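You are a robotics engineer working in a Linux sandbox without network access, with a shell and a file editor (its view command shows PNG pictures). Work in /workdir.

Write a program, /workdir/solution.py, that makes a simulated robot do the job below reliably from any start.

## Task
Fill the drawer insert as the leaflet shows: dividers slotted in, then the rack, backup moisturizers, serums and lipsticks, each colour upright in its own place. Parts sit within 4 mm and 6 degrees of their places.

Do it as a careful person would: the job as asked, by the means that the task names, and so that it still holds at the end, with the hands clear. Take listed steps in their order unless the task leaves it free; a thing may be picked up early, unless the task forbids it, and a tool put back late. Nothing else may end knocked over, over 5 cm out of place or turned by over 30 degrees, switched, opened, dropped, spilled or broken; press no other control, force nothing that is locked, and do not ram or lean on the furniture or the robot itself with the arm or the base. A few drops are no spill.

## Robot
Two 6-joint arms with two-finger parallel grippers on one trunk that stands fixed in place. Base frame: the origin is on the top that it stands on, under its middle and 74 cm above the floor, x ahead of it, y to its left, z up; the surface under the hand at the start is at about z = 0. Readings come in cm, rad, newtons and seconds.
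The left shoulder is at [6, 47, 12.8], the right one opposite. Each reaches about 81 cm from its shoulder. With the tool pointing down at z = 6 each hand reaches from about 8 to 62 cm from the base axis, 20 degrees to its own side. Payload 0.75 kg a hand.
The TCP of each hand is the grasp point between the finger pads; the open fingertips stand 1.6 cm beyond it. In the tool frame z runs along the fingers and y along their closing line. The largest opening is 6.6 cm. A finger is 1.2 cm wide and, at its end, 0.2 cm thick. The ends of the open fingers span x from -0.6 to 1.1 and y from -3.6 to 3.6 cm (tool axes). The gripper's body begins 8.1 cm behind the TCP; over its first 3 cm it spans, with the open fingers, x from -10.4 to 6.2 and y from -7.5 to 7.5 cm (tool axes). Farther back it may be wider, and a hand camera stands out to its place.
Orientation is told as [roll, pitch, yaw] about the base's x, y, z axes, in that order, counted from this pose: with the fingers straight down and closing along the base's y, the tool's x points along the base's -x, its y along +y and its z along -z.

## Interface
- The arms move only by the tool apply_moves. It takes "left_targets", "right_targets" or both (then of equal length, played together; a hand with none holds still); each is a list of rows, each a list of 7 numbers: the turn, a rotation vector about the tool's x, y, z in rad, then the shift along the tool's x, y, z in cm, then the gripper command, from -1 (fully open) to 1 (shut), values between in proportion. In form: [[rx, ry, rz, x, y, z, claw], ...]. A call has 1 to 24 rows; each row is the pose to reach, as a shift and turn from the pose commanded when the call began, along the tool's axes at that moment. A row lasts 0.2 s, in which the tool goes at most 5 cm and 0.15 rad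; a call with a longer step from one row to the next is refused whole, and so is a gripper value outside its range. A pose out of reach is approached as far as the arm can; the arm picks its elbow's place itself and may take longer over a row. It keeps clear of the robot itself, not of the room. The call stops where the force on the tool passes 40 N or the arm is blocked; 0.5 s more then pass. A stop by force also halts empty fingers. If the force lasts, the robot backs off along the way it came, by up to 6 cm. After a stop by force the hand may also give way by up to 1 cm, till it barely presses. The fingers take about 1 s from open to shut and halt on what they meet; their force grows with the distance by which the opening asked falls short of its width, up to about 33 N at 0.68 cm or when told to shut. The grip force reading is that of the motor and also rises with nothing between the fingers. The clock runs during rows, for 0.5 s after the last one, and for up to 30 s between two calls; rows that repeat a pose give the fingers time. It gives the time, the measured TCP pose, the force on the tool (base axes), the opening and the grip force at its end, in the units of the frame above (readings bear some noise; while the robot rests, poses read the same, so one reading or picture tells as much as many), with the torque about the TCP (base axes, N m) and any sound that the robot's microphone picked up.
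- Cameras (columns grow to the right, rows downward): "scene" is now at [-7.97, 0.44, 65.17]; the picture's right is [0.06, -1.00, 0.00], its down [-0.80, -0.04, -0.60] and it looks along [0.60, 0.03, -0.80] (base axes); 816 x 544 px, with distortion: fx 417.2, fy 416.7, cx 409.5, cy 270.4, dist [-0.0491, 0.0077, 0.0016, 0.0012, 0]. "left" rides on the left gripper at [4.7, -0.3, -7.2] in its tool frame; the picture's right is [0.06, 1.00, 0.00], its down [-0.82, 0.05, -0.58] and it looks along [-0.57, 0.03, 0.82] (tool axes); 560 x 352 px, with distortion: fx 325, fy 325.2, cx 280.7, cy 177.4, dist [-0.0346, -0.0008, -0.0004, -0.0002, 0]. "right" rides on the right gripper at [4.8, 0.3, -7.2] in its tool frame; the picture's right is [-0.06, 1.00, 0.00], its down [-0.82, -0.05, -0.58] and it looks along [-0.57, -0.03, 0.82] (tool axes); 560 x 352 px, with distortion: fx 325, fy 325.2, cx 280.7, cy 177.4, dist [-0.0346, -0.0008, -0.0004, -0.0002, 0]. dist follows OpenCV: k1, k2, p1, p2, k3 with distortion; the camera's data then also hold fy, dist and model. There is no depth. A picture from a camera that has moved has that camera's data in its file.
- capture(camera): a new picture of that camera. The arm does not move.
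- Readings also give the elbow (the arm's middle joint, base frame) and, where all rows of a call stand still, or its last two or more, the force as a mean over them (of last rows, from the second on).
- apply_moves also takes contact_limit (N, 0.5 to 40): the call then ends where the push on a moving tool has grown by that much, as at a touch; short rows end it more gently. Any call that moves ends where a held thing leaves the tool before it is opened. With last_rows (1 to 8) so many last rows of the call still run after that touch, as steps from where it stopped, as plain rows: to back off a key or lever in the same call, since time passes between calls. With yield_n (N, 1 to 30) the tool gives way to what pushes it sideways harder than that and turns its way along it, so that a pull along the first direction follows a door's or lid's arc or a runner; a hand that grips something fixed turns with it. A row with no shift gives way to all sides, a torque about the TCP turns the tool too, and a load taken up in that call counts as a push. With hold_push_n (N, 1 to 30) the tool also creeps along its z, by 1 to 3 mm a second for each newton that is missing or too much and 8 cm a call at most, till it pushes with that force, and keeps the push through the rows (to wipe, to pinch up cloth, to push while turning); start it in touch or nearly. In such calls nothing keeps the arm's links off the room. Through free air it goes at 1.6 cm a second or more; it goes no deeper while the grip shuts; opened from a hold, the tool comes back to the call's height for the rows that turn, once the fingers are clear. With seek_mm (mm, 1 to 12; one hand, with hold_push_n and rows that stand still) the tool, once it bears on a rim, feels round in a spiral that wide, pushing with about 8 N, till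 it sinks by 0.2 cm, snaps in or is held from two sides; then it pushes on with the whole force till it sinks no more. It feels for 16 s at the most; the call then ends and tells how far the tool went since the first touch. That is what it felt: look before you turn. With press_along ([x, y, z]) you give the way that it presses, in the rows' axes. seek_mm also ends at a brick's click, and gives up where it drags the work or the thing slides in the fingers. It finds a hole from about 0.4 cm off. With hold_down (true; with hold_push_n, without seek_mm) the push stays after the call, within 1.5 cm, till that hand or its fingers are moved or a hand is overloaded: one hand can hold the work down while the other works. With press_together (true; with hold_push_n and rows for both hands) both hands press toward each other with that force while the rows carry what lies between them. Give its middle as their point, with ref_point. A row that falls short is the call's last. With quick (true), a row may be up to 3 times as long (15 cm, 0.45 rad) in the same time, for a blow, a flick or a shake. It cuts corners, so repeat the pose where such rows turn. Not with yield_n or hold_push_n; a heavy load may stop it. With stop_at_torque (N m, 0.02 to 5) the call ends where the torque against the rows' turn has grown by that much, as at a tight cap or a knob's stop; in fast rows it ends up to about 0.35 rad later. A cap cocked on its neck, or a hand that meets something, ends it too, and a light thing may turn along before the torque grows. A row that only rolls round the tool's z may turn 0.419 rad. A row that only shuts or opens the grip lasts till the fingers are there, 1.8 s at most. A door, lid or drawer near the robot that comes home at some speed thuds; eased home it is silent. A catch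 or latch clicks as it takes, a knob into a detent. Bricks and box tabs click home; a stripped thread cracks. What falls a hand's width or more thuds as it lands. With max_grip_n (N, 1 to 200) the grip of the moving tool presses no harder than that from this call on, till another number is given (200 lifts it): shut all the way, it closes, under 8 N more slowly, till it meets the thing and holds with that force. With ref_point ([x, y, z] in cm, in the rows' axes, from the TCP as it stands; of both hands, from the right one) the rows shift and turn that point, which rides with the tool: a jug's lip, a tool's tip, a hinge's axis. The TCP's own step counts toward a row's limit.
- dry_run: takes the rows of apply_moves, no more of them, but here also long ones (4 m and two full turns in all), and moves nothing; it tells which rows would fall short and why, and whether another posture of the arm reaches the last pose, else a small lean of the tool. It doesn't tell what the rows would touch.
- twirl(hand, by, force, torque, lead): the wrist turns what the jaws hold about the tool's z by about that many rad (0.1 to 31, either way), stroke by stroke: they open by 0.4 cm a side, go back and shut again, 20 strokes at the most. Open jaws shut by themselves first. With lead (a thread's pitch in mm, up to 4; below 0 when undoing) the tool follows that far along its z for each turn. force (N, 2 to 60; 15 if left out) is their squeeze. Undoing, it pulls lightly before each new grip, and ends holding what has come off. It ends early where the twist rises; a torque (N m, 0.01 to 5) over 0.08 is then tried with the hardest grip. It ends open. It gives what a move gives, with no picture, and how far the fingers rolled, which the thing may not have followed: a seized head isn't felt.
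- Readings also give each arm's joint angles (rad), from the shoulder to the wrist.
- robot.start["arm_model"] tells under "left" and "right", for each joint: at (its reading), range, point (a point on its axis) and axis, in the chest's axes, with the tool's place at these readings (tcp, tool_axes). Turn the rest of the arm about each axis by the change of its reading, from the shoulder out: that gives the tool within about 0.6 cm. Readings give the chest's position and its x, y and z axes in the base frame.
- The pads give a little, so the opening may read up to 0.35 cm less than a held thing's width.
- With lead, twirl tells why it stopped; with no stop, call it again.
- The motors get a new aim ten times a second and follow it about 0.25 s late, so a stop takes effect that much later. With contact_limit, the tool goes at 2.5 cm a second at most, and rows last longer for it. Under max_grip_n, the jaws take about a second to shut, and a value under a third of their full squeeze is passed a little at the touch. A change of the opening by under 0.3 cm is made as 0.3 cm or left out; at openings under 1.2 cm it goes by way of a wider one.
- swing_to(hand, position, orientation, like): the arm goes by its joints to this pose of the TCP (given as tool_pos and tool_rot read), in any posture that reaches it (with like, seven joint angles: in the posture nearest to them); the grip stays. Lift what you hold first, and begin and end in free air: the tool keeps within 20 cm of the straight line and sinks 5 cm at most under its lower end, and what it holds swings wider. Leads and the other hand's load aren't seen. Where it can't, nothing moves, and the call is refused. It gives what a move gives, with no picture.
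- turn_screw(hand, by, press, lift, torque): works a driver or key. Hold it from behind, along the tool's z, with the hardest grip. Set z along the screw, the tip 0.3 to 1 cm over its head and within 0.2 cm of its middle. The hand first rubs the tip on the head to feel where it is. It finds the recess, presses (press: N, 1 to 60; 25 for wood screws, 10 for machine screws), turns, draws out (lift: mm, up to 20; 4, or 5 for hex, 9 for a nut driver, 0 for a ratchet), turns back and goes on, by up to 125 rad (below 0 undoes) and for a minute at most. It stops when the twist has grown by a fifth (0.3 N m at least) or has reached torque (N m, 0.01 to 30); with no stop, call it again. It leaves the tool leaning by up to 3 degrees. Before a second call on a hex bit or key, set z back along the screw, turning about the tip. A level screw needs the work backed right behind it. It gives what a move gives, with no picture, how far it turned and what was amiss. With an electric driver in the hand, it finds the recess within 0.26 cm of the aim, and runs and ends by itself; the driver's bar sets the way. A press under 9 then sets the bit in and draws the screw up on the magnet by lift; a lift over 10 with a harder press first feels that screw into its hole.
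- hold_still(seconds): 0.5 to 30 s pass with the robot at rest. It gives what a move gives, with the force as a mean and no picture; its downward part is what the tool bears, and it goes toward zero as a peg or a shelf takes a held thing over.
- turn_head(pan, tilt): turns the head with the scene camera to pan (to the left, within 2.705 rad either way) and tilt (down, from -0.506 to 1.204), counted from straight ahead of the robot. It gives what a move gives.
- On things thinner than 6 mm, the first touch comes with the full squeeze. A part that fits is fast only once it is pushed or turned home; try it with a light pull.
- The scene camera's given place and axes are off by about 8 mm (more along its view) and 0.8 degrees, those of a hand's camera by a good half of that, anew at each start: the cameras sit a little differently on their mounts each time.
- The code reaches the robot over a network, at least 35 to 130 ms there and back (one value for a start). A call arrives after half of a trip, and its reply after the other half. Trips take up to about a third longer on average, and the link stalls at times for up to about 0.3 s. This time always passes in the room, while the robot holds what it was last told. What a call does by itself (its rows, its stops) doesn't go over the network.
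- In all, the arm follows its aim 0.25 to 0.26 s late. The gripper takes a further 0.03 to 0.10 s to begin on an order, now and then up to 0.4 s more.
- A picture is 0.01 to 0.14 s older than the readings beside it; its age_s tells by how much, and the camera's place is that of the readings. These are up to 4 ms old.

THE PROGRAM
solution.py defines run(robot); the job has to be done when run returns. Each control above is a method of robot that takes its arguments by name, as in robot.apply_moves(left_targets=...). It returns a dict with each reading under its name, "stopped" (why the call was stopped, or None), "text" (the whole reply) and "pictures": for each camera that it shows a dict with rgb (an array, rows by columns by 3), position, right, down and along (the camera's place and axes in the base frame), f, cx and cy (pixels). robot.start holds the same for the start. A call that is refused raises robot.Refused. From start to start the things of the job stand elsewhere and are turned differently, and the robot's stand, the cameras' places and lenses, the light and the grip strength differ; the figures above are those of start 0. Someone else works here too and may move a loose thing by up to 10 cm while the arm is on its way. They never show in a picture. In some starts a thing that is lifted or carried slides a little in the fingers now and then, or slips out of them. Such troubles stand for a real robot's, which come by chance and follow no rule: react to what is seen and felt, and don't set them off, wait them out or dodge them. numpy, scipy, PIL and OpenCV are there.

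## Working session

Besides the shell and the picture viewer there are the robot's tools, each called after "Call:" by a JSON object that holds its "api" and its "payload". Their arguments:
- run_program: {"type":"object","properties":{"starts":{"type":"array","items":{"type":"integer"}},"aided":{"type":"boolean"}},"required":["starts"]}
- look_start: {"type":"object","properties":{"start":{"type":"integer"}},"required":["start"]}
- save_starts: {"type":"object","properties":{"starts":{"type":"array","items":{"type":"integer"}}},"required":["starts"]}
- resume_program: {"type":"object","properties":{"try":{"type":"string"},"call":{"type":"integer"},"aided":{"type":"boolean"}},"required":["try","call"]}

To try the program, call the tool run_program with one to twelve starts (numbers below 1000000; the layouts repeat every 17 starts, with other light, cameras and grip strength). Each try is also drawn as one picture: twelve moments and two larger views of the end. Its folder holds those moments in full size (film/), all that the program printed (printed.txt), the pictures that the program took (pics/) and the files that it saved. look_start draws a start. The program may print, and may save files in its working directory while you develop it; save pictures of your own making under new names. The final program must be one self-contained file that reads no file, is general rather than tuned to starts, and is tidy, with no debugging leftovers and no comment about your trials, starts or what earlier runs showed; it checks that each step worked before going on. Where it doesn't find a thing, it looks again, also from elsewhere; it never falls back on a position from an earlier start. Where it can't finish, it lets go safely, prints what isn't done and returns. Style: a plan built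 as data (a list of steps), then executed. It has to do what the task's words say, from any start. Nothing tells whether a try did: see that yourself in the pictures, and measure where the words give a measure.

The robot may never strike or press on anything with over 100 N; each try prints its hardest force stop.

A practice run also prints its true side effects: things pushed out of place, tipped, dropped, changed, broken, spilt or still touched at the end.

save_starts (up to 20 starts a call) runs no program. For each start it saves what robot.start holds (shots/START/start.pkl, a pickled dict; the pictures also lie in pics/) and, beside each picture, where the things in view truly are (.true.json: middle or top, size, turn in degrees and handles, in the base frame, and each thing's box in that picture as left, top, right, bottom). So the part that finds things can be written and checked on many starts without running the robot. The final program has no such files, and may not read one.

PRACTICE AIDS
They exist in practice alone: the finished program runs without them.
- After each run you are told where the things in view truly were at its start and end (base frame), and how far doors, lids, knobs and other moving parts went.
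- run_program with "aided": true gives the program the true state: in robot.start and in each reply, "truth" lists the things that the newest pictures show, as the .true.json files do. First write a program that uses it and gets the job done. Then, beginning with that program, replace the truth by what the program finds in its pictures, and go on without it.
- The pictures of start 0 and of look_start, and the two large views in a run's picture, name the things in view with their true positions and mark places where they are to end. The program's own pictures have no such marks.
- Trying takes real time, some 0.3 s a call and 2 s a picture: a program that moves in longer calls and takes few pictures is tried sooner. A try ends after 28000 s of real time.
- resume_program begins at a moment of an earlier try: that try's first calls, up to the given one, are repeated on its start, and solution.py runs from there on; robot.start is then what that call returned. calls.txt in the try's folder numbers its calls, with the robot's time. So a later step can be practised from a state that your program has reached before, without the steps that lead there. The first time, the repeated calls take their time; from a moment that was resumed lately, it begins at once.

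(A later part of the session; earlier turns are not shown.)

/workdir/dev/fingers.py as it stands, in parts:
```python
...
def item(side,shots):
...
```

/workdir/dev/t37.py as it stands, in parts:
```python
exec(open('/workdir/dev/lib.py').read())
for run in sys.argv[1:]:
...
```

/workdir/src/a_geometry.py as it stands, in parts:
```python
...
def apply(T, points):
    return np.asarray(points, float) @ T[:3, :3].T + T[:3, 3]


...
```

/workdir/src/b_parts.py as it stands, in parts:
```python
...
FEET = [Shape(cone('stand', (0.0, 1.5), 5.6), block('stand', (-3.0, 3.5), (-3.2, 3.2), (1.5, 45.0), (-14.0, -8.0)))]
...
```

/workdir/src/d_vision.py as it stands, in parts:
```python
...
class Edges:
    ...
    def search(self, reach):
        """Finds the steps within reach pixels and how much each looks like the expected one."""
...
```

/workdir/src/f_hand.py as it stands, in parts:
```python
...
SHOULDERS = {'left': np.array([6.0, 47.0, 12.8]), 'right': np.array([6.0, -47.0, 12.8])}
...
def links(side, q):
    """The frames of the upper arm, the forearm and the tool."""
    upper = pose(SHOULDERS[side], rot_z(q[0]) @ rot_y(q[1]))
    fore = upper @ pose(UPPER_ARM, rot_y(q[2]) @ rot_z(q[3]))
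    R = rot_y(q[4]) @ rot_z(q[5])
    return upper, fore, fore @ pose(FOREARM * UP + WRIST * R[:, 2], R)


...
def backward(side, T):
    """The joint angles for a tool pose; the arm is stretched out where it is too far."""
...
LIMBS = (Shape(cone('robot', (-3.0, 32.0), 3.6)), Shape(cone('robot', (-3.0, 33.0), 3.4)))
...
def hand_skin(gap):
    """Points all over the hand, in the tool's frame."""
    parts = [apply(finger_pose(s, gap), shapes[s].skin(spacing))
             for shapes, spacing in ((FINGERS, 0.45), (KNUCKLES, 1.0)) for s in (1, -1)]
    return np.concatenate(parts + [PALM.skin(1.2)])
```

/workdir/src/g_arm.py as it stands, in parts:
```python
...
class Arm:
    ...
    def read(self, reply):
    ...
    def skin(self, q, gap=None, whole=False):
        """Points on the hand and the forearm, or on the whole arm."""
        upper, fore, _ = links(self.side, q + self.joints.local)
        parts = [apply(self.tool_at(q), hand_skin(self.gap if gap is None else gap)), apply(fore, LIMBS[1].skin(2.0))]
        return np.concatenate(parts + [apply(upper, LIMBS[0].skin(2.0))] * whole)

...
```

```bash
cd /workdir; export OMP_NUM_THREADS=1; cat > dev/t39.py <<'E'
exec(open('/workdir/dev/lib.py').read())
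import re,collections
D=pickle.load(open('/workdir/runs/014_start5/probe.pkl','rb'))
print(collections.Counter(re.sub(r'-?[\d.]+','#',d[3])[:150] for d in D).most_common(8))
feet=cKDTree(np.concatenate([s.skin(.5) for s in FEET]))
rows=[]
for side,Ts,gap,text in D:
    m=re.search(r'row (\d+)[^;]*body',text)
    if 'row' in text and not m and 'short' in text: continue
    k=int(m[1])-1 if m else len(Ts)-1
    if k<8: continue
    def cl(T):
        S=hand_skin(gap);P=apply(T,S);d=feet.query(P)[0];u=cKDTree(apply(links(side,backward(side,T))[0],LIMBS[0].skin(1.))).query(P)[0];j=d.argmin()
        return d.min(),u.min(),(P[j]-SHOULDERS[side]*[1,1,0])*[1,np.sign(SHOULDERS[side][1]),1],S[j]
    if m: rows.append((1,side,cl(Ts[k]),cl(Ts[k-1])[0],Ts[k][:3,3]))
    else: rows.append((0,side,min((cl(T) for T in Ts[8:]),key=lambda c:c[0]),0,Ts[-1][:3,3]))
for r in sorted([r for r in rows if r[0]],key=lambda r:-r[2][0])[:22]: print('X',r[1][0],'%.1f up %.1f'%r[2][:2],r[2][2].round(1),r[2][3].round(1),'before %.1f'%r[3],r[4].round(0))
print(sorted(round(r[2][0],1).item() for r in rows if not r[0])[:50]);print(sorted(round(r[2][0],1).item() for r in rows if r[0]))
E
python3 dev/t39.py
```

```text
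[('every row is in reach', 110), ('right hand would fall short: row #, #, #, #, #, #, #, #, #, #, #, #, #, #, # (row #: joint # at its end (# is at the shoulder); short by # cm and # ra', 14), ("left hand would fall short: row #, #, #, #, #, # (row #: the arm would meet the robot's body; short by # cm and # rad; no clear posture reaches the la", 13), ("left hand would fall short: row #, #, #, # (row #: the arm would meet the robot's body; short by # cm and # rad; no clear posture reaches the last pos", 13), ("right hand would fall short: row #, # (row #: the arm would meet the robot's body; short by # cm and # rad; no clear posture reaches the last pose fro", 10), ("left hand would fall short: row #, #, #, #, #, #, # (row #: the arm would meet the robot's body; short by # cm and # rad; no clear posture reaches the", 9), ("right hand would fall short: row # (row #: the arm would meet the robot's body; short by # cm and # rad; no clear posture reaches the last pose from h", 8), ("left hand would fall short: row #, #, #, #, #, #, #, # (row #: the arm would meet the robot's body; short by # cm and # rad; no clear posture reaches ", 7)]
X r 5.6 up 8.7 [11.2 -4.1  7.8] [ 1.  -1.7  1.5] before 5.6 [ 19. -42.   8.]
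X l 4.8 up 7.7 [ 4.9 -9.9 15.9] [ 3.  -7.5 -8.1] before 4.9 [19. 40.  9.]
X l 4.3 up 7.2 [ 5.1 -9.3  8.6] [1.  1.7 1.5] before 4.3 [12. 35.  9.]
X l 4.2 up 6.7 [ -1.5 -10.4   8.8] [ 1.  -2.6  1.5] before 4.2 [ 6. 34.  9.]
X r 4.1 up 6.8 [ 9.  -5.2  8. ] [1.  1.7 1.5] before 4.1 [ 17. -42.   8.]
X l 4.0 up 6.5 [ 2.5 -9.9  9.6] [-0.7  3.5 -0.3] before 4.0 [11. 35.  9.]
X l 3.6 up 7.0 [ 2.4 -9.6  6.8] [ 1.  -3.4  1.5] before 3.6 [11. 35.  7.]
X l 3.4 up 5.8 [ 9.4 -2.2 15.2] [ 3.  -5.5 -5.5] before 3.4 [20. 48.  9.]
X l 3.1 up 5.4 [ 3.4 -8.8  9.9] [ -3.   -7.5 -11.2] before 3.1 [21. 35.  3.]
X r 3.1 up 6.3 [ 8.6 -0.5 18. ] [ 6.2  1.  -7.4] before 3.8 [ 18. -47.   9.]
X r 3.0 up 5.4 [ 4.6 -8.1 13.4] [-1.8 -7.5 -9.1] before 3.0 [ 20. -36.   6.]
X r 2.9 up 4.9 [ 9.1  1.4 15.4] [-2.9  5.5 -5.3] before 2.9 [ 18. -44.   9.]
X r 2.9 up 5.5 [ 7.9 -4.7 14. ] [ 2.5  5.5 -4.5] before 2.9 [ 19. -44.   9.]
X r 2.8 up 8.4 [10.7 -8.1  2.9] [1.  2.6 1.5] before 3.5 [ 19. -37.   5.]
X l 2.8 up 6.0 [ 4.7 -7.8 16.2] [-3.   7.5 -8.1] before 3.0 [19. 38.  8.]
X l 2.7 up 5.5 [ 8.7 -2.4 14.2] [-2.4 -5.5 -4.3] before 2.7 [16. 39. 10.]
X l 2.6 up 5.2 [ 6.5 -6.1  9.2] [ 1.  -3.4  1.5] before 2.6 [16. 39.  9.]
X r 2.6 up 6.1 [12.6 -5.4  1.9] [ 0.  -2.6  1.6] before 3.0 [ 21. -42.   3.]
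X r 2.6 up 6.5 [  1.8 -13.1   2.8] [ 1.6  4.6 -1.1] before 3.2 [  7. -29.   3.]
X l 2.6 up 5.0 [ 0.7 -8.8  9.3] [ -3.   -7.5 -11.2] before 2.6 [18. 31.  5.]
X r 2.5 up 5.3 [ 7.8  4.1 14.5] [-2.4  6.3 -4.3] before 2.5 [ 20. -49.  10.]
X l 2.5 up 4.7 [ 7.2  5.1 15.1] [ -0.6  -7.5 -11.2] before 2.5 [24. 50.  8.]
[0.1, 0.1, 0.2, 0.2, 0.2, 0.2, 0.2, 0.2, 0.2, 0.3, 0.4, 0.5, 0.5, 0.8, 1.0, 1.1, 1.1, 1.1, 1.3, 1.4, 1.5, 1.6, 1.6, 1.6, 1.7, 1.9, 2.0, 2.0, 2.0, 2.0, 2.2, 2.2, 2.2, 2.2, 2.3, 2.5, 2.5, 2.6, 2.7, 2.8, 2.8, 2.8, 2.8, 2.9, 2.9, 2.9, 3.0, 3.0, 3.0, 3.0]
[0.0, 0.1, 0.1, 0.1, 0.1, 0.1, 0.1, 0.1, 0.1, 0.1, 0.1, 0.1, 0.1, 0.1, 0.1, 0.1, 0.1, 0.1, 0.1, 0.1, 0.1, 0.1, 0.1, 0.1, 0.1, 0.2, 0.2, 0.2, 0.2, 0.2, 0.2, 0.2, 0.2, 0.2, 0.2, 0.2, 0.2, 0.2, 0.2, 0.2, 0.2, 0.2, 0.2, 0.2, 0.3, 0.3, 0.3, 0.3, 0.4, 0.4, 0.5, 0.5, 0.5, 0.6, 0.6, 0.6, 0.7, 0.7, 0.9, 0.9, 0.9, 0.9, 1.0, 1.0, 1.1, 1.1, 1.1, 1.1, 1.1, 1.2, 1.2, 1.2, 1.3, 1.4, 1.4, 1.4, 1.4, 1.4, 1.5, 1.5, 1.6, 1.6, 1.7, 1.7, 1.7, 1.7, 1.7, 1.9, 1.9, 1.9, 1.9, 2.2, 2.2, 2.3, 2.4, 2.4, 2.4, 2.5, 2.5, 2.5, 2.6, 2.6, 2.6, 2.6, 2.7, 2.8, 2.8, 2.9, 2.9, 3.0, 3.1, 3.1, 3.4, 3.6, 4.0, 4.1, 4.2, 4.3, 4.8, 5.6]
```

```bash
cd /workdir; ls; wc -l src/*.py; ls runs bak dev
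```

```text
bak
dev
old
pics
runs
shots
solution.py
src
start0
v
   116 src/a_geometry.py
   231 src/b_models.py
    81 src/b_parts.py
    39 src/b_r_things.py
    98 src/c_beliefs.py
   242 src/d_vision.py
   193 src/e_finding.py
   111 src/f_hand.py
   137 src/g_arm.py
   224 src/h_world.py
   134 src/i_motion.py
    69 src/j_survey.py
    33 src/k_a_places.py
   138 src/k_grasps.py
    61 src/l_a_watching.py
   132 src/l_b_skills.py
    36 src/m_plan.py
  2075 total
bak:
src_001
src_002
src_003
src_004
src_005
src_006

dev:
P.pkl
all22.sh
base0.py
build.py
bundle.py
calib_insert.py
calib_insert2.py
camposes.pkl
camposes.py
debug.py
fingers.py
lib.py
mont.py
n.sh
plot.py
pp.py
r.py
replay.py
rerun.py
s.py
shapes.py
t1.py
t10.py
t11.py
t12.py
t13.py
t14.py
t15.py
t16.py
t17.py
t18.py
t19.py
t2.py
t20.py
t21.py
t22.py
t23.py
t24.py
t25.py
t26.py
t27.py
t28.py
t3.py
t30.py
t31.py
t32.py
t33.py
t34.py
t35.py
t36.py
t37.py
t38.py
t39.py
t4.py
t5.py
t6.py
t7.py
t8.py
t9.py
truecams.pkl
x_all.py
x_collect.py
x_long.py
x_noise.py
x_probe.py
x_survey.py

runs:
002_start11
003_start2
004_start1
004_start3
004_start5
005_start1
005_start2
005_start3
006_start1
006_start3
007_start0
007_start4
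008_start0
008_start10
008_start11
008_start14
008_start15
008_start16
008_start4
008_start8
009_start18
009_start19
009_start20
009_start21
009_start22
009_start23
009_start24
009_start26
009_start29
009_start30
009_start32
010_start1
010_start19
010_start2
011_start3
012_start0
012_start19
012_start20
012_start26
013_start0
013_start19
013_start20
013_start26
013_start5
014_start5
```

```bash
cd /workdir; cat src/a_geometry.py src/b_models.py src/b_parts.py src/b_r_things.py src/c_beliefs.py
```

```text
from collections import namedtuple
from itertools import islice, product

import cv2
import numpy as np
from scipy.spatial import cKDTree
from scipy.spatial.transform import Rotation

# ----------------------------------------------------------------------------
# Poses (4 x 4 matrices, cm and rad)
# ----------------------------------------------------------------------------

UP = np.array([0.0, 0.0, 1.0])
TOOL_DOWN = np.diag([-1.0, 1.0, -1.0])


def rot_x(a):
    c, s = np.cos(a), np.sin(a)
    return np.array([[1.0, 0, 0], [0, c, -s], [0, s, c]])


def rot_y(a):
    c, s = np.cos(a), np.sin(a)
    return np.array([[c, 0, s], [0, 1.0, 0], [-s, 0, c]])


def rot_z(a):
    c, s = np.cos(a), np.sin(a)
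    return np.array([[c, -s, 0], [s, c, 0], [0, 0, 1.0]])


def rot_exp(w):
    return cv2.Rodrigues(np.array(w, float))[0]


def rot_log(R):
    return Rotation.from_matrix(R).as_rotvec()


def pose(p=(0, 0, 0), R=None):
    T = np.eye(4)
    T[:3, 3] = p
    if R is not None:
        T[:3, :3] = R
    return T


def inverse(T):
    return pose(-T[:3, :3].T @ T[:3, 3], T[:3, :3].T)


def squared(T):
    """The pose with its axes made square to each other."""
    u, _, vt = np.linalg.svd(T[:3, :3])
    return pose(T[:3, 3], u @ vt)


def apply(T, points):
    return np.asarray(points, float) @ T[:3, :3].T + T[:3, 3]


def shifted(T, d):
    return pose(T[:3, 3] + d, T[:3, :3])


def nudged(T, d):
    """T shifted by d[:3] and turned about its origin by d[3:], both in the outer axes."""
    return pose(T[:3, 3] + d[:3], rot_exp(d[3:]) @ T[:3, :3])


def offset(T, base):
    """The nudge that takes base to T."""
    return np.r_[T[:3, 3] - base[:3, 3], rot_log(T[:3, :3] @ base[:3, :3].T)]


def lever(r):
    """Carries a nudge over to a point that lies r from the first one."""
    M = np.eye(6)
    M[:3, 3:] = [[0, r[2], -r[1]], [-r[2], 0, r[0]], [r[1], -r[0], 0]]
    return M


def unit(v):
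    v = np.asarray(v, float)
    return v / np.maximum(np.linalg.norm(v, axis=-1, keepdims=True), 1e-12)


def norm(v):
    return float(np.linalg.norm(v))


def wrap(a):
    return (a + np.pi) % (2 * np.pi) - np.pi


def heading(v):
    return float(np.arctan2(v[1], v[0]))


def angle_between(a, b):
    return float(np.arccos(np.clip(unit(a) @ unit(b), -1, 1)))


def turn_onto(a, b):
    """The shortest rotation that takes direction a to direction b."""
    axis = np.cross(a, b)
    if norm(axis) < 1e-9:
        axis = np.cross(a, [0.6, 0.8, 0.1])
    return rot_exp(unit(axis) * angle_between(a, b))


def spread(shift, turn):
    """A covariance of a nudge from its standard deviations."""
    return np.diag(np.r_[np.ones(3) * shift, np.ones(3) * turn] ** 2)


# ----------------------------------------------------------------------------
# What the things look like
# ----------------------------------------------------------------------------


def tones(rgb):
    """Log brightness, yellowness and redness: their differences don't depend on the light."""
    r, g, b = np.moveaxis(np.log(np.asarray(rgb, np.float32) + 12), -1, 0)
    return np.stack([(r + g + b) / 3, (r + g) / 2 - b, r - g], -1)


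# The three tones of each material next to the grey mat, and how far they stray.
COLOURS = {
    'unknown': ((0.1, 0.05, 0.03), (0.8, 0.3, 0.25)),
    'table': ((0.35, 0.19, 0.14), (0.18, 0.05, 0.04)),
    'mat': ((0.03, 0.0, 0.0), (0.2, 0.035, 0.025)),
    'wood': ((0.33, 0.31, 0.15), (0.15, 0.05, 0.03)),
    'groove': ((-0.3, 0.4, 0.18), (0.4, 0.12, 0.06)),
    'label': ((-0.25, -0.07, -0.16), (0.2, 0.08, 0.07)),
    'divider': ((0.6, -0.04, -0.02), (0.2, 0.05, 0.03)),
    'holder': ((-0.2, 0.26, 0.15), (0.25, 0.07, 0.05)),
    'rack': ((0.58, -0.01, -0.005), (0.17, 0.04, 0.03)),
    'hole': ((-0.1, 0.01, 0.0), (0.45, 0.06, 0.04)),
    'robot': ((-0.7, -0.06, -0.03), (0.35, 0.07, 0.04)),
    'stand': ((-0.4, -0.15, -0.07), (0.45, 0.13, 0.07)),
    'gold': ((0.2, 0.3, 0.1), (0.3, 0.2, 0.2)),
    'steel': ((0.2, 0.04, 0.02), (0.3, 0.1, 0.07)),
    'rubber': ((0.7, -0.04, -0.02), (0.18, 0.05, 0.04)),
    'white jar': ((0.68, -0.04, -0.02), (0.2, 0.04, 0.03)),
    'blue jar': ((-0.12, -0.58, -0.41), (0.22, 0.16, 0.13)),
    'pink jar': ((0.42, 0.02, 0.27), (0.2, 0.05, 0.06)),
    'green jar': ((-0.02, 0.06, -0.41), (0.22, 0.07, 0.11)),
    'brown serum': ((-0.25, 0.42, 0.34), (0.22, 0.14, 0.09)),
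    'black serum': ((-0.42, -0.03, 0.0), (0.26, 0.045, 0.03)),
    'yellow serum': ((0.1, 0.92, 0.17), (0.22, 0.22, 0.06)),
    'teal serum': ((0.05, -0.3, -0.5), (0.24, 0.13, 0.2)),
    'red lipstick': ((-0.1, 0.37, 0.78), (0.22, 0.12, 0.22)),
    'pink lipstick': ((0.4, -0.01, 0.41), (0.22, 0.07, 0.11)),
    'orange lipstick': ((0.1, 0.75, 0.52), (0.22, 0.2, 0.09)),
    'purple lipstick': ((-0.1, -0.42, 0.31), (0.24, 0.13, 0.1)),
    'black lipstick': ((-0.45, -0.02, 0.0), (0.27, 0.06, 0.04)),
}
MATERIAL = {name: k for k, name in enumerate(COLOURS)}
TONES = np.array([c for c, _ in COLOURS.values()])
TONE_SPREADS = np.array([s for _, s in COLOURS.values()])
TONE_NOISE = np.array([0.025, 0.03, 0.025])
SIDE_SHADE = 0.3
DROP_SHADE = 0.15


def block(material, x, y, z, x_end=None, y_end=None):
    """A box from its ranges. It tapers where other ranges are given for the end of its z range."""
    ends = [(z[0], x, y), (z[1], x_end or x, y_end or y)]
    ends.sort(key=lambda end: end[0])
    corners = [[[(a, b, level) for b in sorted(ys)] for a in sorted(xs)] for level, xs, ys in ends]
    return np.array(corners, float), MATERIAL[material]


def cone(material, z, radius, end_radius=None, x=0.0, y=0.0):
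    """A cylinder or cone along z."""
    return np.array([x, y, z[0], z[1], radius, end_radius or radius], float), MATERIAL[material]


class Shape:
    """A solid made of blocks and cones."""

    GRAIN = 0.12

    def __init__(self, *solids):
        blocks, cones = ([s for s in solids if s[0].ndim == n] for n in (4, 1))
        self.corners = np.array([s[0] for s in blocks]).reshape(-1, 2, 2, 2, 3)
        self.cones = np.array([s[0] for s in cones]).reshape(-1, 6)
        self.block_materials, self.cone_materials = (np.array([s[1] for s in group], int) for group in (blocks, cones))
        self.planes = np.array([self._faces(c) for c in self.corners]).reshape(-1, 6, 4)
        points = list(self.corners.reshape(-1, 3))
        for x, y, z0, z1, r0, r1 in self.cones:
            points += [(x - r0, y - r0, z0), (x + r0, y + r0, z0), (x - r1, y - r1, z1), (x + r1, y + r1, z1)]
        self.low, self.high = np.min(points, 0), np.max(points, 0)
        self.middle, self.radius = (self.low + self.high) / 2, norm(self.high - self.low) / 2
        self._fixed, self._skins = None, {}

    @staticmethod
    def _faces(corners):
        planes = []
        for axis in range(3):
            for side in (0, 1):
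                face = np.take(corners, side, axis)
                normal = unit(np.cross(face[1, 1] - face[0, 0], face[1, 0] - face[0, 1]))
                normal *= np.sign(normal @ (face.mean((0, 1)) - corners.mean((0, 1, 2))))
                planes.append(np.r_[normal, normal @ face[0, 0]])
        return planes

    def _line(self, a, b):
        count = max(1, int(round(norm(b - a) / self.GRAIN)))
        t = (np.arange(count)[:, None] + 0.5) / count
        return a + t * (b - a), np.tile((b - a) / count, (count, 1))

    def _sharp_edges(self):
        for corners in self.corners:
            for axis in range(3):
                for a, b in zip(*np.moveaxis(corners, axis, 0).reshape(2, 4, 3)):
                    if norm(b - a) > 0.25:
                        yield self._line(a, b)
        for x, y, z, r in dict.fromkeys((x, y, z, r) for x, y, *zr in self.cones for z, r in zip(zr[:2], zr[2:])):
            count = max(6, int(2 * np.pi * r / self.GRAIN))
            a = np.arange(count) * 2 * np.pi / count
            yield (np.c_[x + r * np.cos(a), y + r * np.sin(a), z + 0 * a],
                   np.c_[-np.sin(a), np.cos(a), 0 * a] * 2 * np.pi * r / count)

    def outline(self, eye):
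        """Points on all edges and on the flanks as seen from eye, and the step along each."""
        if self._fixed is None:
            self._fixed = tuple(np.concatenate(x) for x in zip(*self._sharp_edges()))
        parts = [self._fixed]
        for x, y, z0, z1, r0, r1 in self.cones:
            level = (r0 + (r1 - r0) * (eye[2] - z0) / (z1 - z0)) / max(np.hypot(eye[0] - x, eye[1] - y), 1e-6)
            if abs(level) < 1 and z1 - z0 > 0.1:
                for a in heading(eye - [x, y, 0]) + np.array([1, -1]) * np.arccos(level):
                    out = np.array([np.cos(a), np.sin(a), 0])
                    parts.append(self._line([x, y, z0] + out * (r0 + 0.004), [x, y, z1] + out * (r1 + 0.004)))
        return tuple(np.concatenate(x) for x in zip(*parts))

    def skin(self, spacing):
        """Points all over the surface."""
        if spacing not in self._skins:
            self._skins[spacing] = self._cover(spacing)
        return self._skins[spacing]

    def _cover(self, spacing):
        def steps(length):
            return np.linspace(0, 1, int(np.ceil(length / spacing)) + 1)

        points = []
        for corners in self.corners:
            grid = corners
            for axis in range(3):
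                a, b = np.moveaxis(grid, axis, 0)
                t = steps(np.linalg.norm(b - a, axis=-1).max())[:, None, None, None]
                grid = np.moveaxis(a + t * (b - a), 0, axis)
            outside = np.ones(grid.shape[:3], bool)
            outside[1:-1, 1:-1, 1:-1] = False
            points.append(grid[outside])
        for x, y, z0, z1, r0, r1 in self.cones:
            rings = [(z0 + t * (z1 - z0), r0 + t * (r1 - r0)) for t in steps(z1 - z0)]
            rings += [(z, t * r) for z, r in ((z0, r0), (z1, r1)) for t in steps(r)[:-1]]
            for z, r in rings:
                a = steps(2 * np.pi * r) * 2 * np.pi
                points.append(np.c_[x + r * np.cos(a), y + r * np.sin(a), z + 0 * a])
        return np.concatenate(points)

    def filling(self, count, random):
        """Points spread through the solids, half of them on their tops, and their materials."""
        points, volumes = [], []
        for corners in self.corners:
            grid = np.repeat(corners[None], count, 0)
            for most in (2, 1, 1):
                share = np.minimum(random.random((count,) + (1,) * (grid.ndim - 2)) * most, 1)
                grid = grid[:, 0] + share * (grid[:, 1] - grid[:, 0])
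            points.append(grid)
            volumes.append(np.prod(np.ptp(corners.reshape(-1, 3), axis=0)))
        for x, y, z0, z1, r0, r1 in self.cones:
            share, a = np.minimum(random.random(count) * 2, 1), random.random(count) * 2 * np.pi
            r = (r0 + share * (r1 - r0)) * np.sqrt(random.random(count))
            points.append(np.c_[x + r * np.cos(a), y + r * np.sin(a), z0 + share * (z1 - z0)])
            volumes.append(np.pi * r0 * r1 * (z1 - z0))
        solid = np.searchsorted(np.cumsum(volumes) / np.sum(volumes), np.arange(1, count + 1) * 0.618034 % 1)
        return np.array(points)[solid, np.arange(count)], np.r_[self.block_materials, self.cone_materials][solid]

    def _hit_blocks(self, origin, rays):
        normals = self.planes[..., :3]
        closing = (rays @ normals.reshape(-1, 3).T).reshape(len(rays), -1, 6)
        closing[np.abs(closing) < 1e-9] = 1e-9
        t = (self.planes[..., 3] - normals @ origin) / closing
        entries = np.where(closing < 0, t, -np.inf)
        enter, leave = entries.max(2), np.where(closing > 0, t, np.inf).min(2)
        enter = np.where((enter <= leave) & (enter > 0), enter, np.inf)
        rows, first = np.arange(len(rays)), enter.argmin(1)
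        return enter[rows, first], self.block_materials[first], normals[first, entries[rows, first].argmax(1)]

    def _hit_cones(self, origin, rays):
        cx, cy, z0, z1, r0, r1 = self.cones.T
        slope = (r1 - r0) / (z1 - z0)
        ox, oy, r = origin[0] - cx, origin[1] - cy, r0 + slope * (origin[2] - z0)
        dx, dy, dz = (rays[:, k, None] for k in range(3))
        dz = np.where(np.abs(dz) < 1e-9, 1e-9, dz)
        a = dx * dx + dy * dy - (slope * dz) ** 2
        a = np.where(np.abs(a) < 1e-12, 1e-12, a)
        b = ox * dx + oy * dy - r * slope * dz
        disc = b * b - a * (ox * ox + oy * oy - r * r)
        side = (-b - np.sqrt(np.maximum(disc, 0))) / a
        z = origin[2] + side * dz
        side = np.where((disc > 0) & (side > 0) & (z >= z0) & (z <= z1), side, np.inf)
        cap = (np.where(dz < 0, z1, z0) - origin[2]) / dz
        inside = (ox + cap * dx) ** 2 + (oy + cap * dy) ** 2 <= np.where(dz < 0, r1, r0) ** 2
        cap = np.where(inside & (cap > 0), cap, np.inf)
        enter = np.minimum(side, cap)
        rows, first = np.arange(len(rays)), enter.argmin(1)
        depth = enter[rows, first]
        at = origin + rays * np.where(np.isfinite(depth), depth, 0)[:, None]
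        outward = unit(np.c_[unit(at[:, :2] - self.cones[first, :2]), -slope[first]])
        on_cap = cap[rows, first] < side[rows, first]
        return depth, self.cone_materials[first], np.where(on_cap[:, None], UP * -np.sign(dz), outward)

    def hits(self, origin, rays):
        """Distance, material and surface normal where the rays meet the blocks, and the cones."""
        if len(self.corners):
            yield self._hit_blocks(origin, rays)
        if len(self.cones):
            yield self._hit_cones(origin, rays)


Placed = namedtuple('Placed', 'shape T')


def cast(scene, origin, rays):
    """What the rays meet first in a list of placed shapes: distance, material, normal and index."""
    n = len(rays)
    depth, material = np.full(n, np.inf), np.full(n, MATERIAL['unknown'])
    normal, owner = np.tile(UP, (n, 1)), np.full(n, -1)
    for index, (shape, T) in enumerate(scene):
        R = T[:3, :3]
        to_middle = apply(T, shape.middle) - origin
        near = np.flatnonzero(to_middle @ to_middle - (rays @ to_middle) ** 2 < shape.radius ** 2)
        if len(near):
            for t, kind, facing in shape.hits((origin - T[:3, 3]) @ R, rays[near] @ R):
                closer = t < depth[near]
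                at = near[closer]
                depth[at], material[at], normal[at], owner[at] = t[closer], kind[closer], facing[closer] @ R.T, index
    return depth, material, normal, owner


# Every part has its origin under its middle. The insert's x points to its back wall.
PAINT = 0.004
RIM, FLOOR = 3.7, 0.8
OUTER, INNER = (10.3, 14.9), (9.42, 14.0)
GROOVE_DEPTH, GROOVE_HALF = 0.41, 0.237
LONG_GROOVES, SHORT_GROOVES = (2.755, -3.24), (7.1, 0.0, -7.1)
DIVIDER_HALF, DIVIDER_HEIGHT, NOTCH_HALF = 0.21, 2.8, 0.26
LONG_HALF, SHORT_HALF, SHORT_NOTCHES = 14.33, 7.05, (-5.9, 0.1)
RACK_HALF, RACK_HEIGHT, HOLE_PITCH, HOLE_FLOOR = (13.8, 2.32), 4.1, 5.2, 1.4
MAT_HALF, MAT_HEIGHT = (16.3, 43.7), 0.9
HOLDER_HEIGHT, SLOT_HALF = 0.93, 0.3

Holder = namedtuple('Holder', 'holds length slots bars half')
HOLDERS = {'long holder': Holder('long divider', LONG_HALF, (1.72, -1.72), 10.6, 3.45),
           'short holder': Holder('short divider', SHORT_HALF, (3.5, 0.0, -3.5), 4.47, 5.25)}


def insert_shape():
    (X, Y), (x, y), tall, deep = OUTER, INNER, (0.07, RIM), (FLOOR, RIM + PAINT)
    solids = [block('wood', (-x, x), (-y, y), (0.07, FLOOR)), block('label', (-X - 0.03, -X), (-4.82, 4.82), (0.87, 2.96))]
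    for s in (1, -1):
        solids += [block('wood', (s * x, s * X), (-Y, Y), tall), block('wood', (-X, X), (s * y, s * Y), tall)]
        solids += [block('groove', (g - GROOVE_HALF, g + GROOVE_HALF), (s * (y - PAINT), s * (y + GROOVE_DEPTH)), deep)
                   for g in LONG_GROOVES]
    solids += [block('groove', (x - PAINT, x + GROOVE_DEPTH), (g - GROOVE_HALF, g + GROOVE_HALF), deep) for g in SHORT_GROOVES]
    return Shape(*solids)


def divider_shape(half, notches, notches_up):
    halves = [(0.0, DIVIDER_HEIGHT / 2), (DIVIDER_HEIGHT / 2, DIVIDER_HEIGHT)]
    whole, notched = halves if notches_up else halves[::-1]
    ends = [-half] + [x + s * NOTCH_HALF for x in sorted(notches) for s in (-1, 1)] + [half]
    across = (-DIVIDER_HALF, DIVIDER_HALF)
    return Shape(block('divider', (-half, half), across, whole),
                 *[block('divider', span, across, notched) for span in zip(ends[::2], ends[1::2])])


def rack_shape():
    (x, y), z = RACK_HALF, RACK_HEIGHT
    return Shape(block('rack', (-x, x), (-y, y), (0.0, z)),
                 *[cone('hole', (z - 0.05, z + 0.05), 1.2, x=k * HOLE_PITCH) for k in range(-2, 3)])


def jar_shape(paint):
    return Shape(cone(paint, (0.15, 3.0), 2.66), cone(paint, (3.0, 4.7), 2.7), cone(paint, (4.7, 4.8), 2.7, 2.6))


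def serum_shape(paint):
    return Shape(cone(paint, (0.07, 5.1), 1.79), cone(paint, (5.1, 5.8), 1.79, 1.02), cone('steel', (5.8, 7.05), 1.02),
                 cone('rubber', (7.05, 8.45), 0.57), cone('rubber', (8.45, 9.0), 0.57, 0.35))


def lipstick_shape(paint):
    return Shape(cone(paint, (0.0, 2.72), 0.89), cone('gold', (2.72, 3.27), 0.92), cone(paint, (3.27, 7.43), 0.92))


def holder_shape(holder, filled=False):
    ends = [-holder.half] + [y + s * SLOT_HALF for y in sorted(holder.slots) for s in (-1, 1)] + [holder.half]
    bars = [block('holder', (x - 0.8, x + 0.8), span, (0.0, HOLDER_HEIGHT))
            for x in (holder.bars, -holder.bars) for span in zip(ends[::2], ends[1::2])]
    dividers = [block('divider', (-holder.length, holder.length), (y - DIVIDER_HALF, y + DIVIDER_HALF), (0.0, DIVIDER_HEIGHT))
                for y in holder.slots]
    return Shape(*bars, *dividers * filled)


def mat_shape():
    x, y = MAT_HALF
    return Shape(block('mat', (-x, x), (-y, y), (MAT_HEIGHT - 0.1, MAT_HEIGHT)))


# The work place, from the middle of the mat: the table, the leaflet and the bin behind it, and a wall to the left.
TABLE = Shape(block('table', (-41.0, 37.0), (-60.5, 57.5), (-3.0, 0.0)))
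FURNITURE = [Shape(block('unknown', (17.1, 39.0), (6.5, 53.5), (0.0, 28.0), (30.0, 39.0))),
             Shape(block('unknown', (20.6, 42.0), (-63.5, -25.5), (0.0, 13.0), (17.6, 44.0), (-65.5, -21.5)))]
WALL = 58.0
WORK_AREA = np.array([[-3.0, -70.0], [64.0, 66.0]])

# The camera's stand and the feet of the arms.
FEET = [Shape(cone('stand', (0.0, 1.5), 5.6), block('stand', (-3.0, 3.5), (-3.2, 3.2), (1.5, 45.0), (-14.0, -8.0)))]
FEET += [Shape(cone('robot', (0.0, 1.2), 11.2, x=6.0, y=y), cone('robot', (1.2, 16.0), 6.3, x=6.0, y=y),
               block('robot', (-13.0, 0.0), (y - 5.5, y + 5.5), (0.0, 9.0))) for y in (47.0, -47.0)]
# A stance is a way to rest on a level surface: the turn from upright, and the origin's height.
Stance = namedtuple('Stance', 'R lift')
UPRIGHT = Stance(np.eye(3), 0.0)


def lying(radius):
    return Stance(rot_y(np.pi / 2), radius)


def flat(half):
    return [Stance(rot_x(s * np.pi / 2), half) for s in (1, -1)]


# build makes the shape from a name; turns counts the yaws that look alike (0 for round things).
Kind = namedtuple('Kind', 'build stances turns')
KINDS = {
    'mat': Kind(lambda name: mat_shape(), [UPRIGHT], 2),
    'insert': Kind(lambda name: insert_shape(), [UPRIGHT], 1),
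    'rack': Kind(lambda name: rack_shape(), [UPRIGHT], 2),
    'long divider': Kind(lambda name: divider_shape(LONG_HALF, SHORT_GROOVES, True), [UPRIGHT], 2),
    'short divider': Kind(lambda name: divider_shape(SHORT_HALF, SHORT_NOTCHES, False), [UPRIGHT], 1),
    'long holder': Kind(lambda name: holder_shape(HOLDERS[name]), [UPRIGHT], 2),
    'short holder': Kind(lambda name: holder_shape(HOLDERS[name]), [UPRIGHT], 2),
    'jar': Kind(jar_shape, [UPRIGHT, lying(2.7)], 0),
    'serum': Kind(serum_shape, [UPRIGHT, lying(1.79)], 0),
    'lipstick': Kind(lipstick_shape, [UPRIGHT, lying(0.92)], 0),
}

# The leaflet's colours, from left to right.
JARS = ('white', 'blue', 'pink', 'green')
SERUMS = ('brown', 'black', 'yellow', 'teal')
LIPSTICKS = ('red', 'pink', 'orange', 'purple', 'black')

# The names and kinds of all things, large ones first.
INVENTORY = ([(kind, kind) for kind in ('mat', 'insert', 'rack')]
             + [(f'{c} jar', 'jar') for c in JARS]
             + [(kind, kind) for kind in HOLDERS] + [(f'long divider {k}', 'long divider') for k in (1, 2)]
             + [(f'short divider {k}', 'short divider') for k in (1, 2, 3)]
             + [(f'{c} serum', 'serum') for c in SERUMS] + [(f'{c} lipstick', 'lipstick') for c in LIPSTICKS])
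# ----------------------------------------------------------------------------
# Uncertain frames: arms, cameras and things share one covariance
# ----------------------------------------------------------------------------


class Beliefs:
    def __init__(self):
        self.frames, self.cov = [], np.zeros((0, 0))

    def enrol(self, frame):
        self.frames.append(frame)
        self.cov = np.pad(self.cov, (0, 6))
        return slice(len(self.cov) - 6, len(self.cov))

    def correct(self, change):
        for frame in self.frames:
            if change[frame.slot].any():
                frame.correct(change[frame.slot])

    def observe(self, J, miss, noise):
        """Takes in that J times the change of the states is miss, give or take noise (a covariance)."""
        gain = self.cov @ J.T @ np.linalg.inv(J @ self.cov @ J.T + noise)
        self.cov = self.cov - gain @ J @ self.cov
        self.cov = (self.cov + self.cov.T) / 2
        self.correct(gain @ miss)

    def save(self):
        return self.cov.copy(), [(frame.parent, frame.local) for frame in self.frames]

    def restore(self, saved):
        self.cov = saved[0].copy()
        for frame, (parent, local) in zip(self.frames, saved[1]):
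            frame.parent, frame.local = parent, local

    def doubt(self, frame, base=None):
        """The covariance of a frame's pose, in the base axes, as seen from another frame."""
        J = frame.jacobian()
        if base is not None:
            J = J - lever(frame.T[:3, 3] - base.T[:3, 3]) @ base.jacobian()
        return J @ self.cov @ J.T


class Frame:
    """A pose relative to a parent frame. Its state is a nudge in the parent's axes."""

    def __init__(self, beliefs, parent=None, local=None, doubt=None, shape=None):
        self.beliefs, self.parent, self.shape = beliefs, parent, shape
        self.local = pose() if local is None else local
        self.slot = beliefs.enrol(self)
        if doubt is not None:
            self.loosen(doubt)

    @property
    def T(self):
        return self.local if self.parent is None else self.parent.T @ self.local

    def correct(self, change):
        self.local = nudged(self.local, change)

    def _inherited(self, parent):
        if parent is None:
            return np.zeros((6, len(self.beliefs.cov))), np.eye(6)
        T = parent.T
        return lever(self.T[:3, 3] - T[:3, 3]) @ parent.jacobian(), np.kron(np.eye(2), T[:3, :3])

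    def jacobian(self):
        """How the frame is nudged in the base axes by the states of all frames."""
        J, axes = self._inherited(self.parent)
        J[:, self.slot] += axes
        return J

    def loosen(self, doubt):
        self.beliefs.cov[self.slot, self.slot] += doubt

    def fade(self, kept, doubt):
        """Keeps only a share of what is known, and draws the rest anew from doubt."""
        cov = self.beliefs.cov
        cov[self.slot] *= kept
        cov[:, self.slot] *= kept
        self.loosen((1 - kept ** 2) * doubt)

    def reset(self, local, doubt, parent=None):
        self.parent, self.local = parent, local
        self.fade(0.0, doubt)

    def unpin(self, guess, doubt):
        """Takes back a guess of the place on the table. It came from the cameras, so it says nothing about them."""
        self.beliefs.observe(self.jacobian()[:2], (guess - self.T)[:2, 3], -1.03 * doubt[:2, :2])

    def attach(self, parent):
        """From now on the frame rides with this parent, or rests if there is none."""
        inherited, axes = self._inherited(parent)
        change = np.eye(len(self.beliefs.cov))
        change[self.slot] = axes.T @ (self.jacobian() - inherited)
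        self.beliefs.cov = change @ self.beliefs.cov @ change.T
        self.local, self.parent = squared(self.T if parent is None else inverse(parent.T) @ self.T), parent
```

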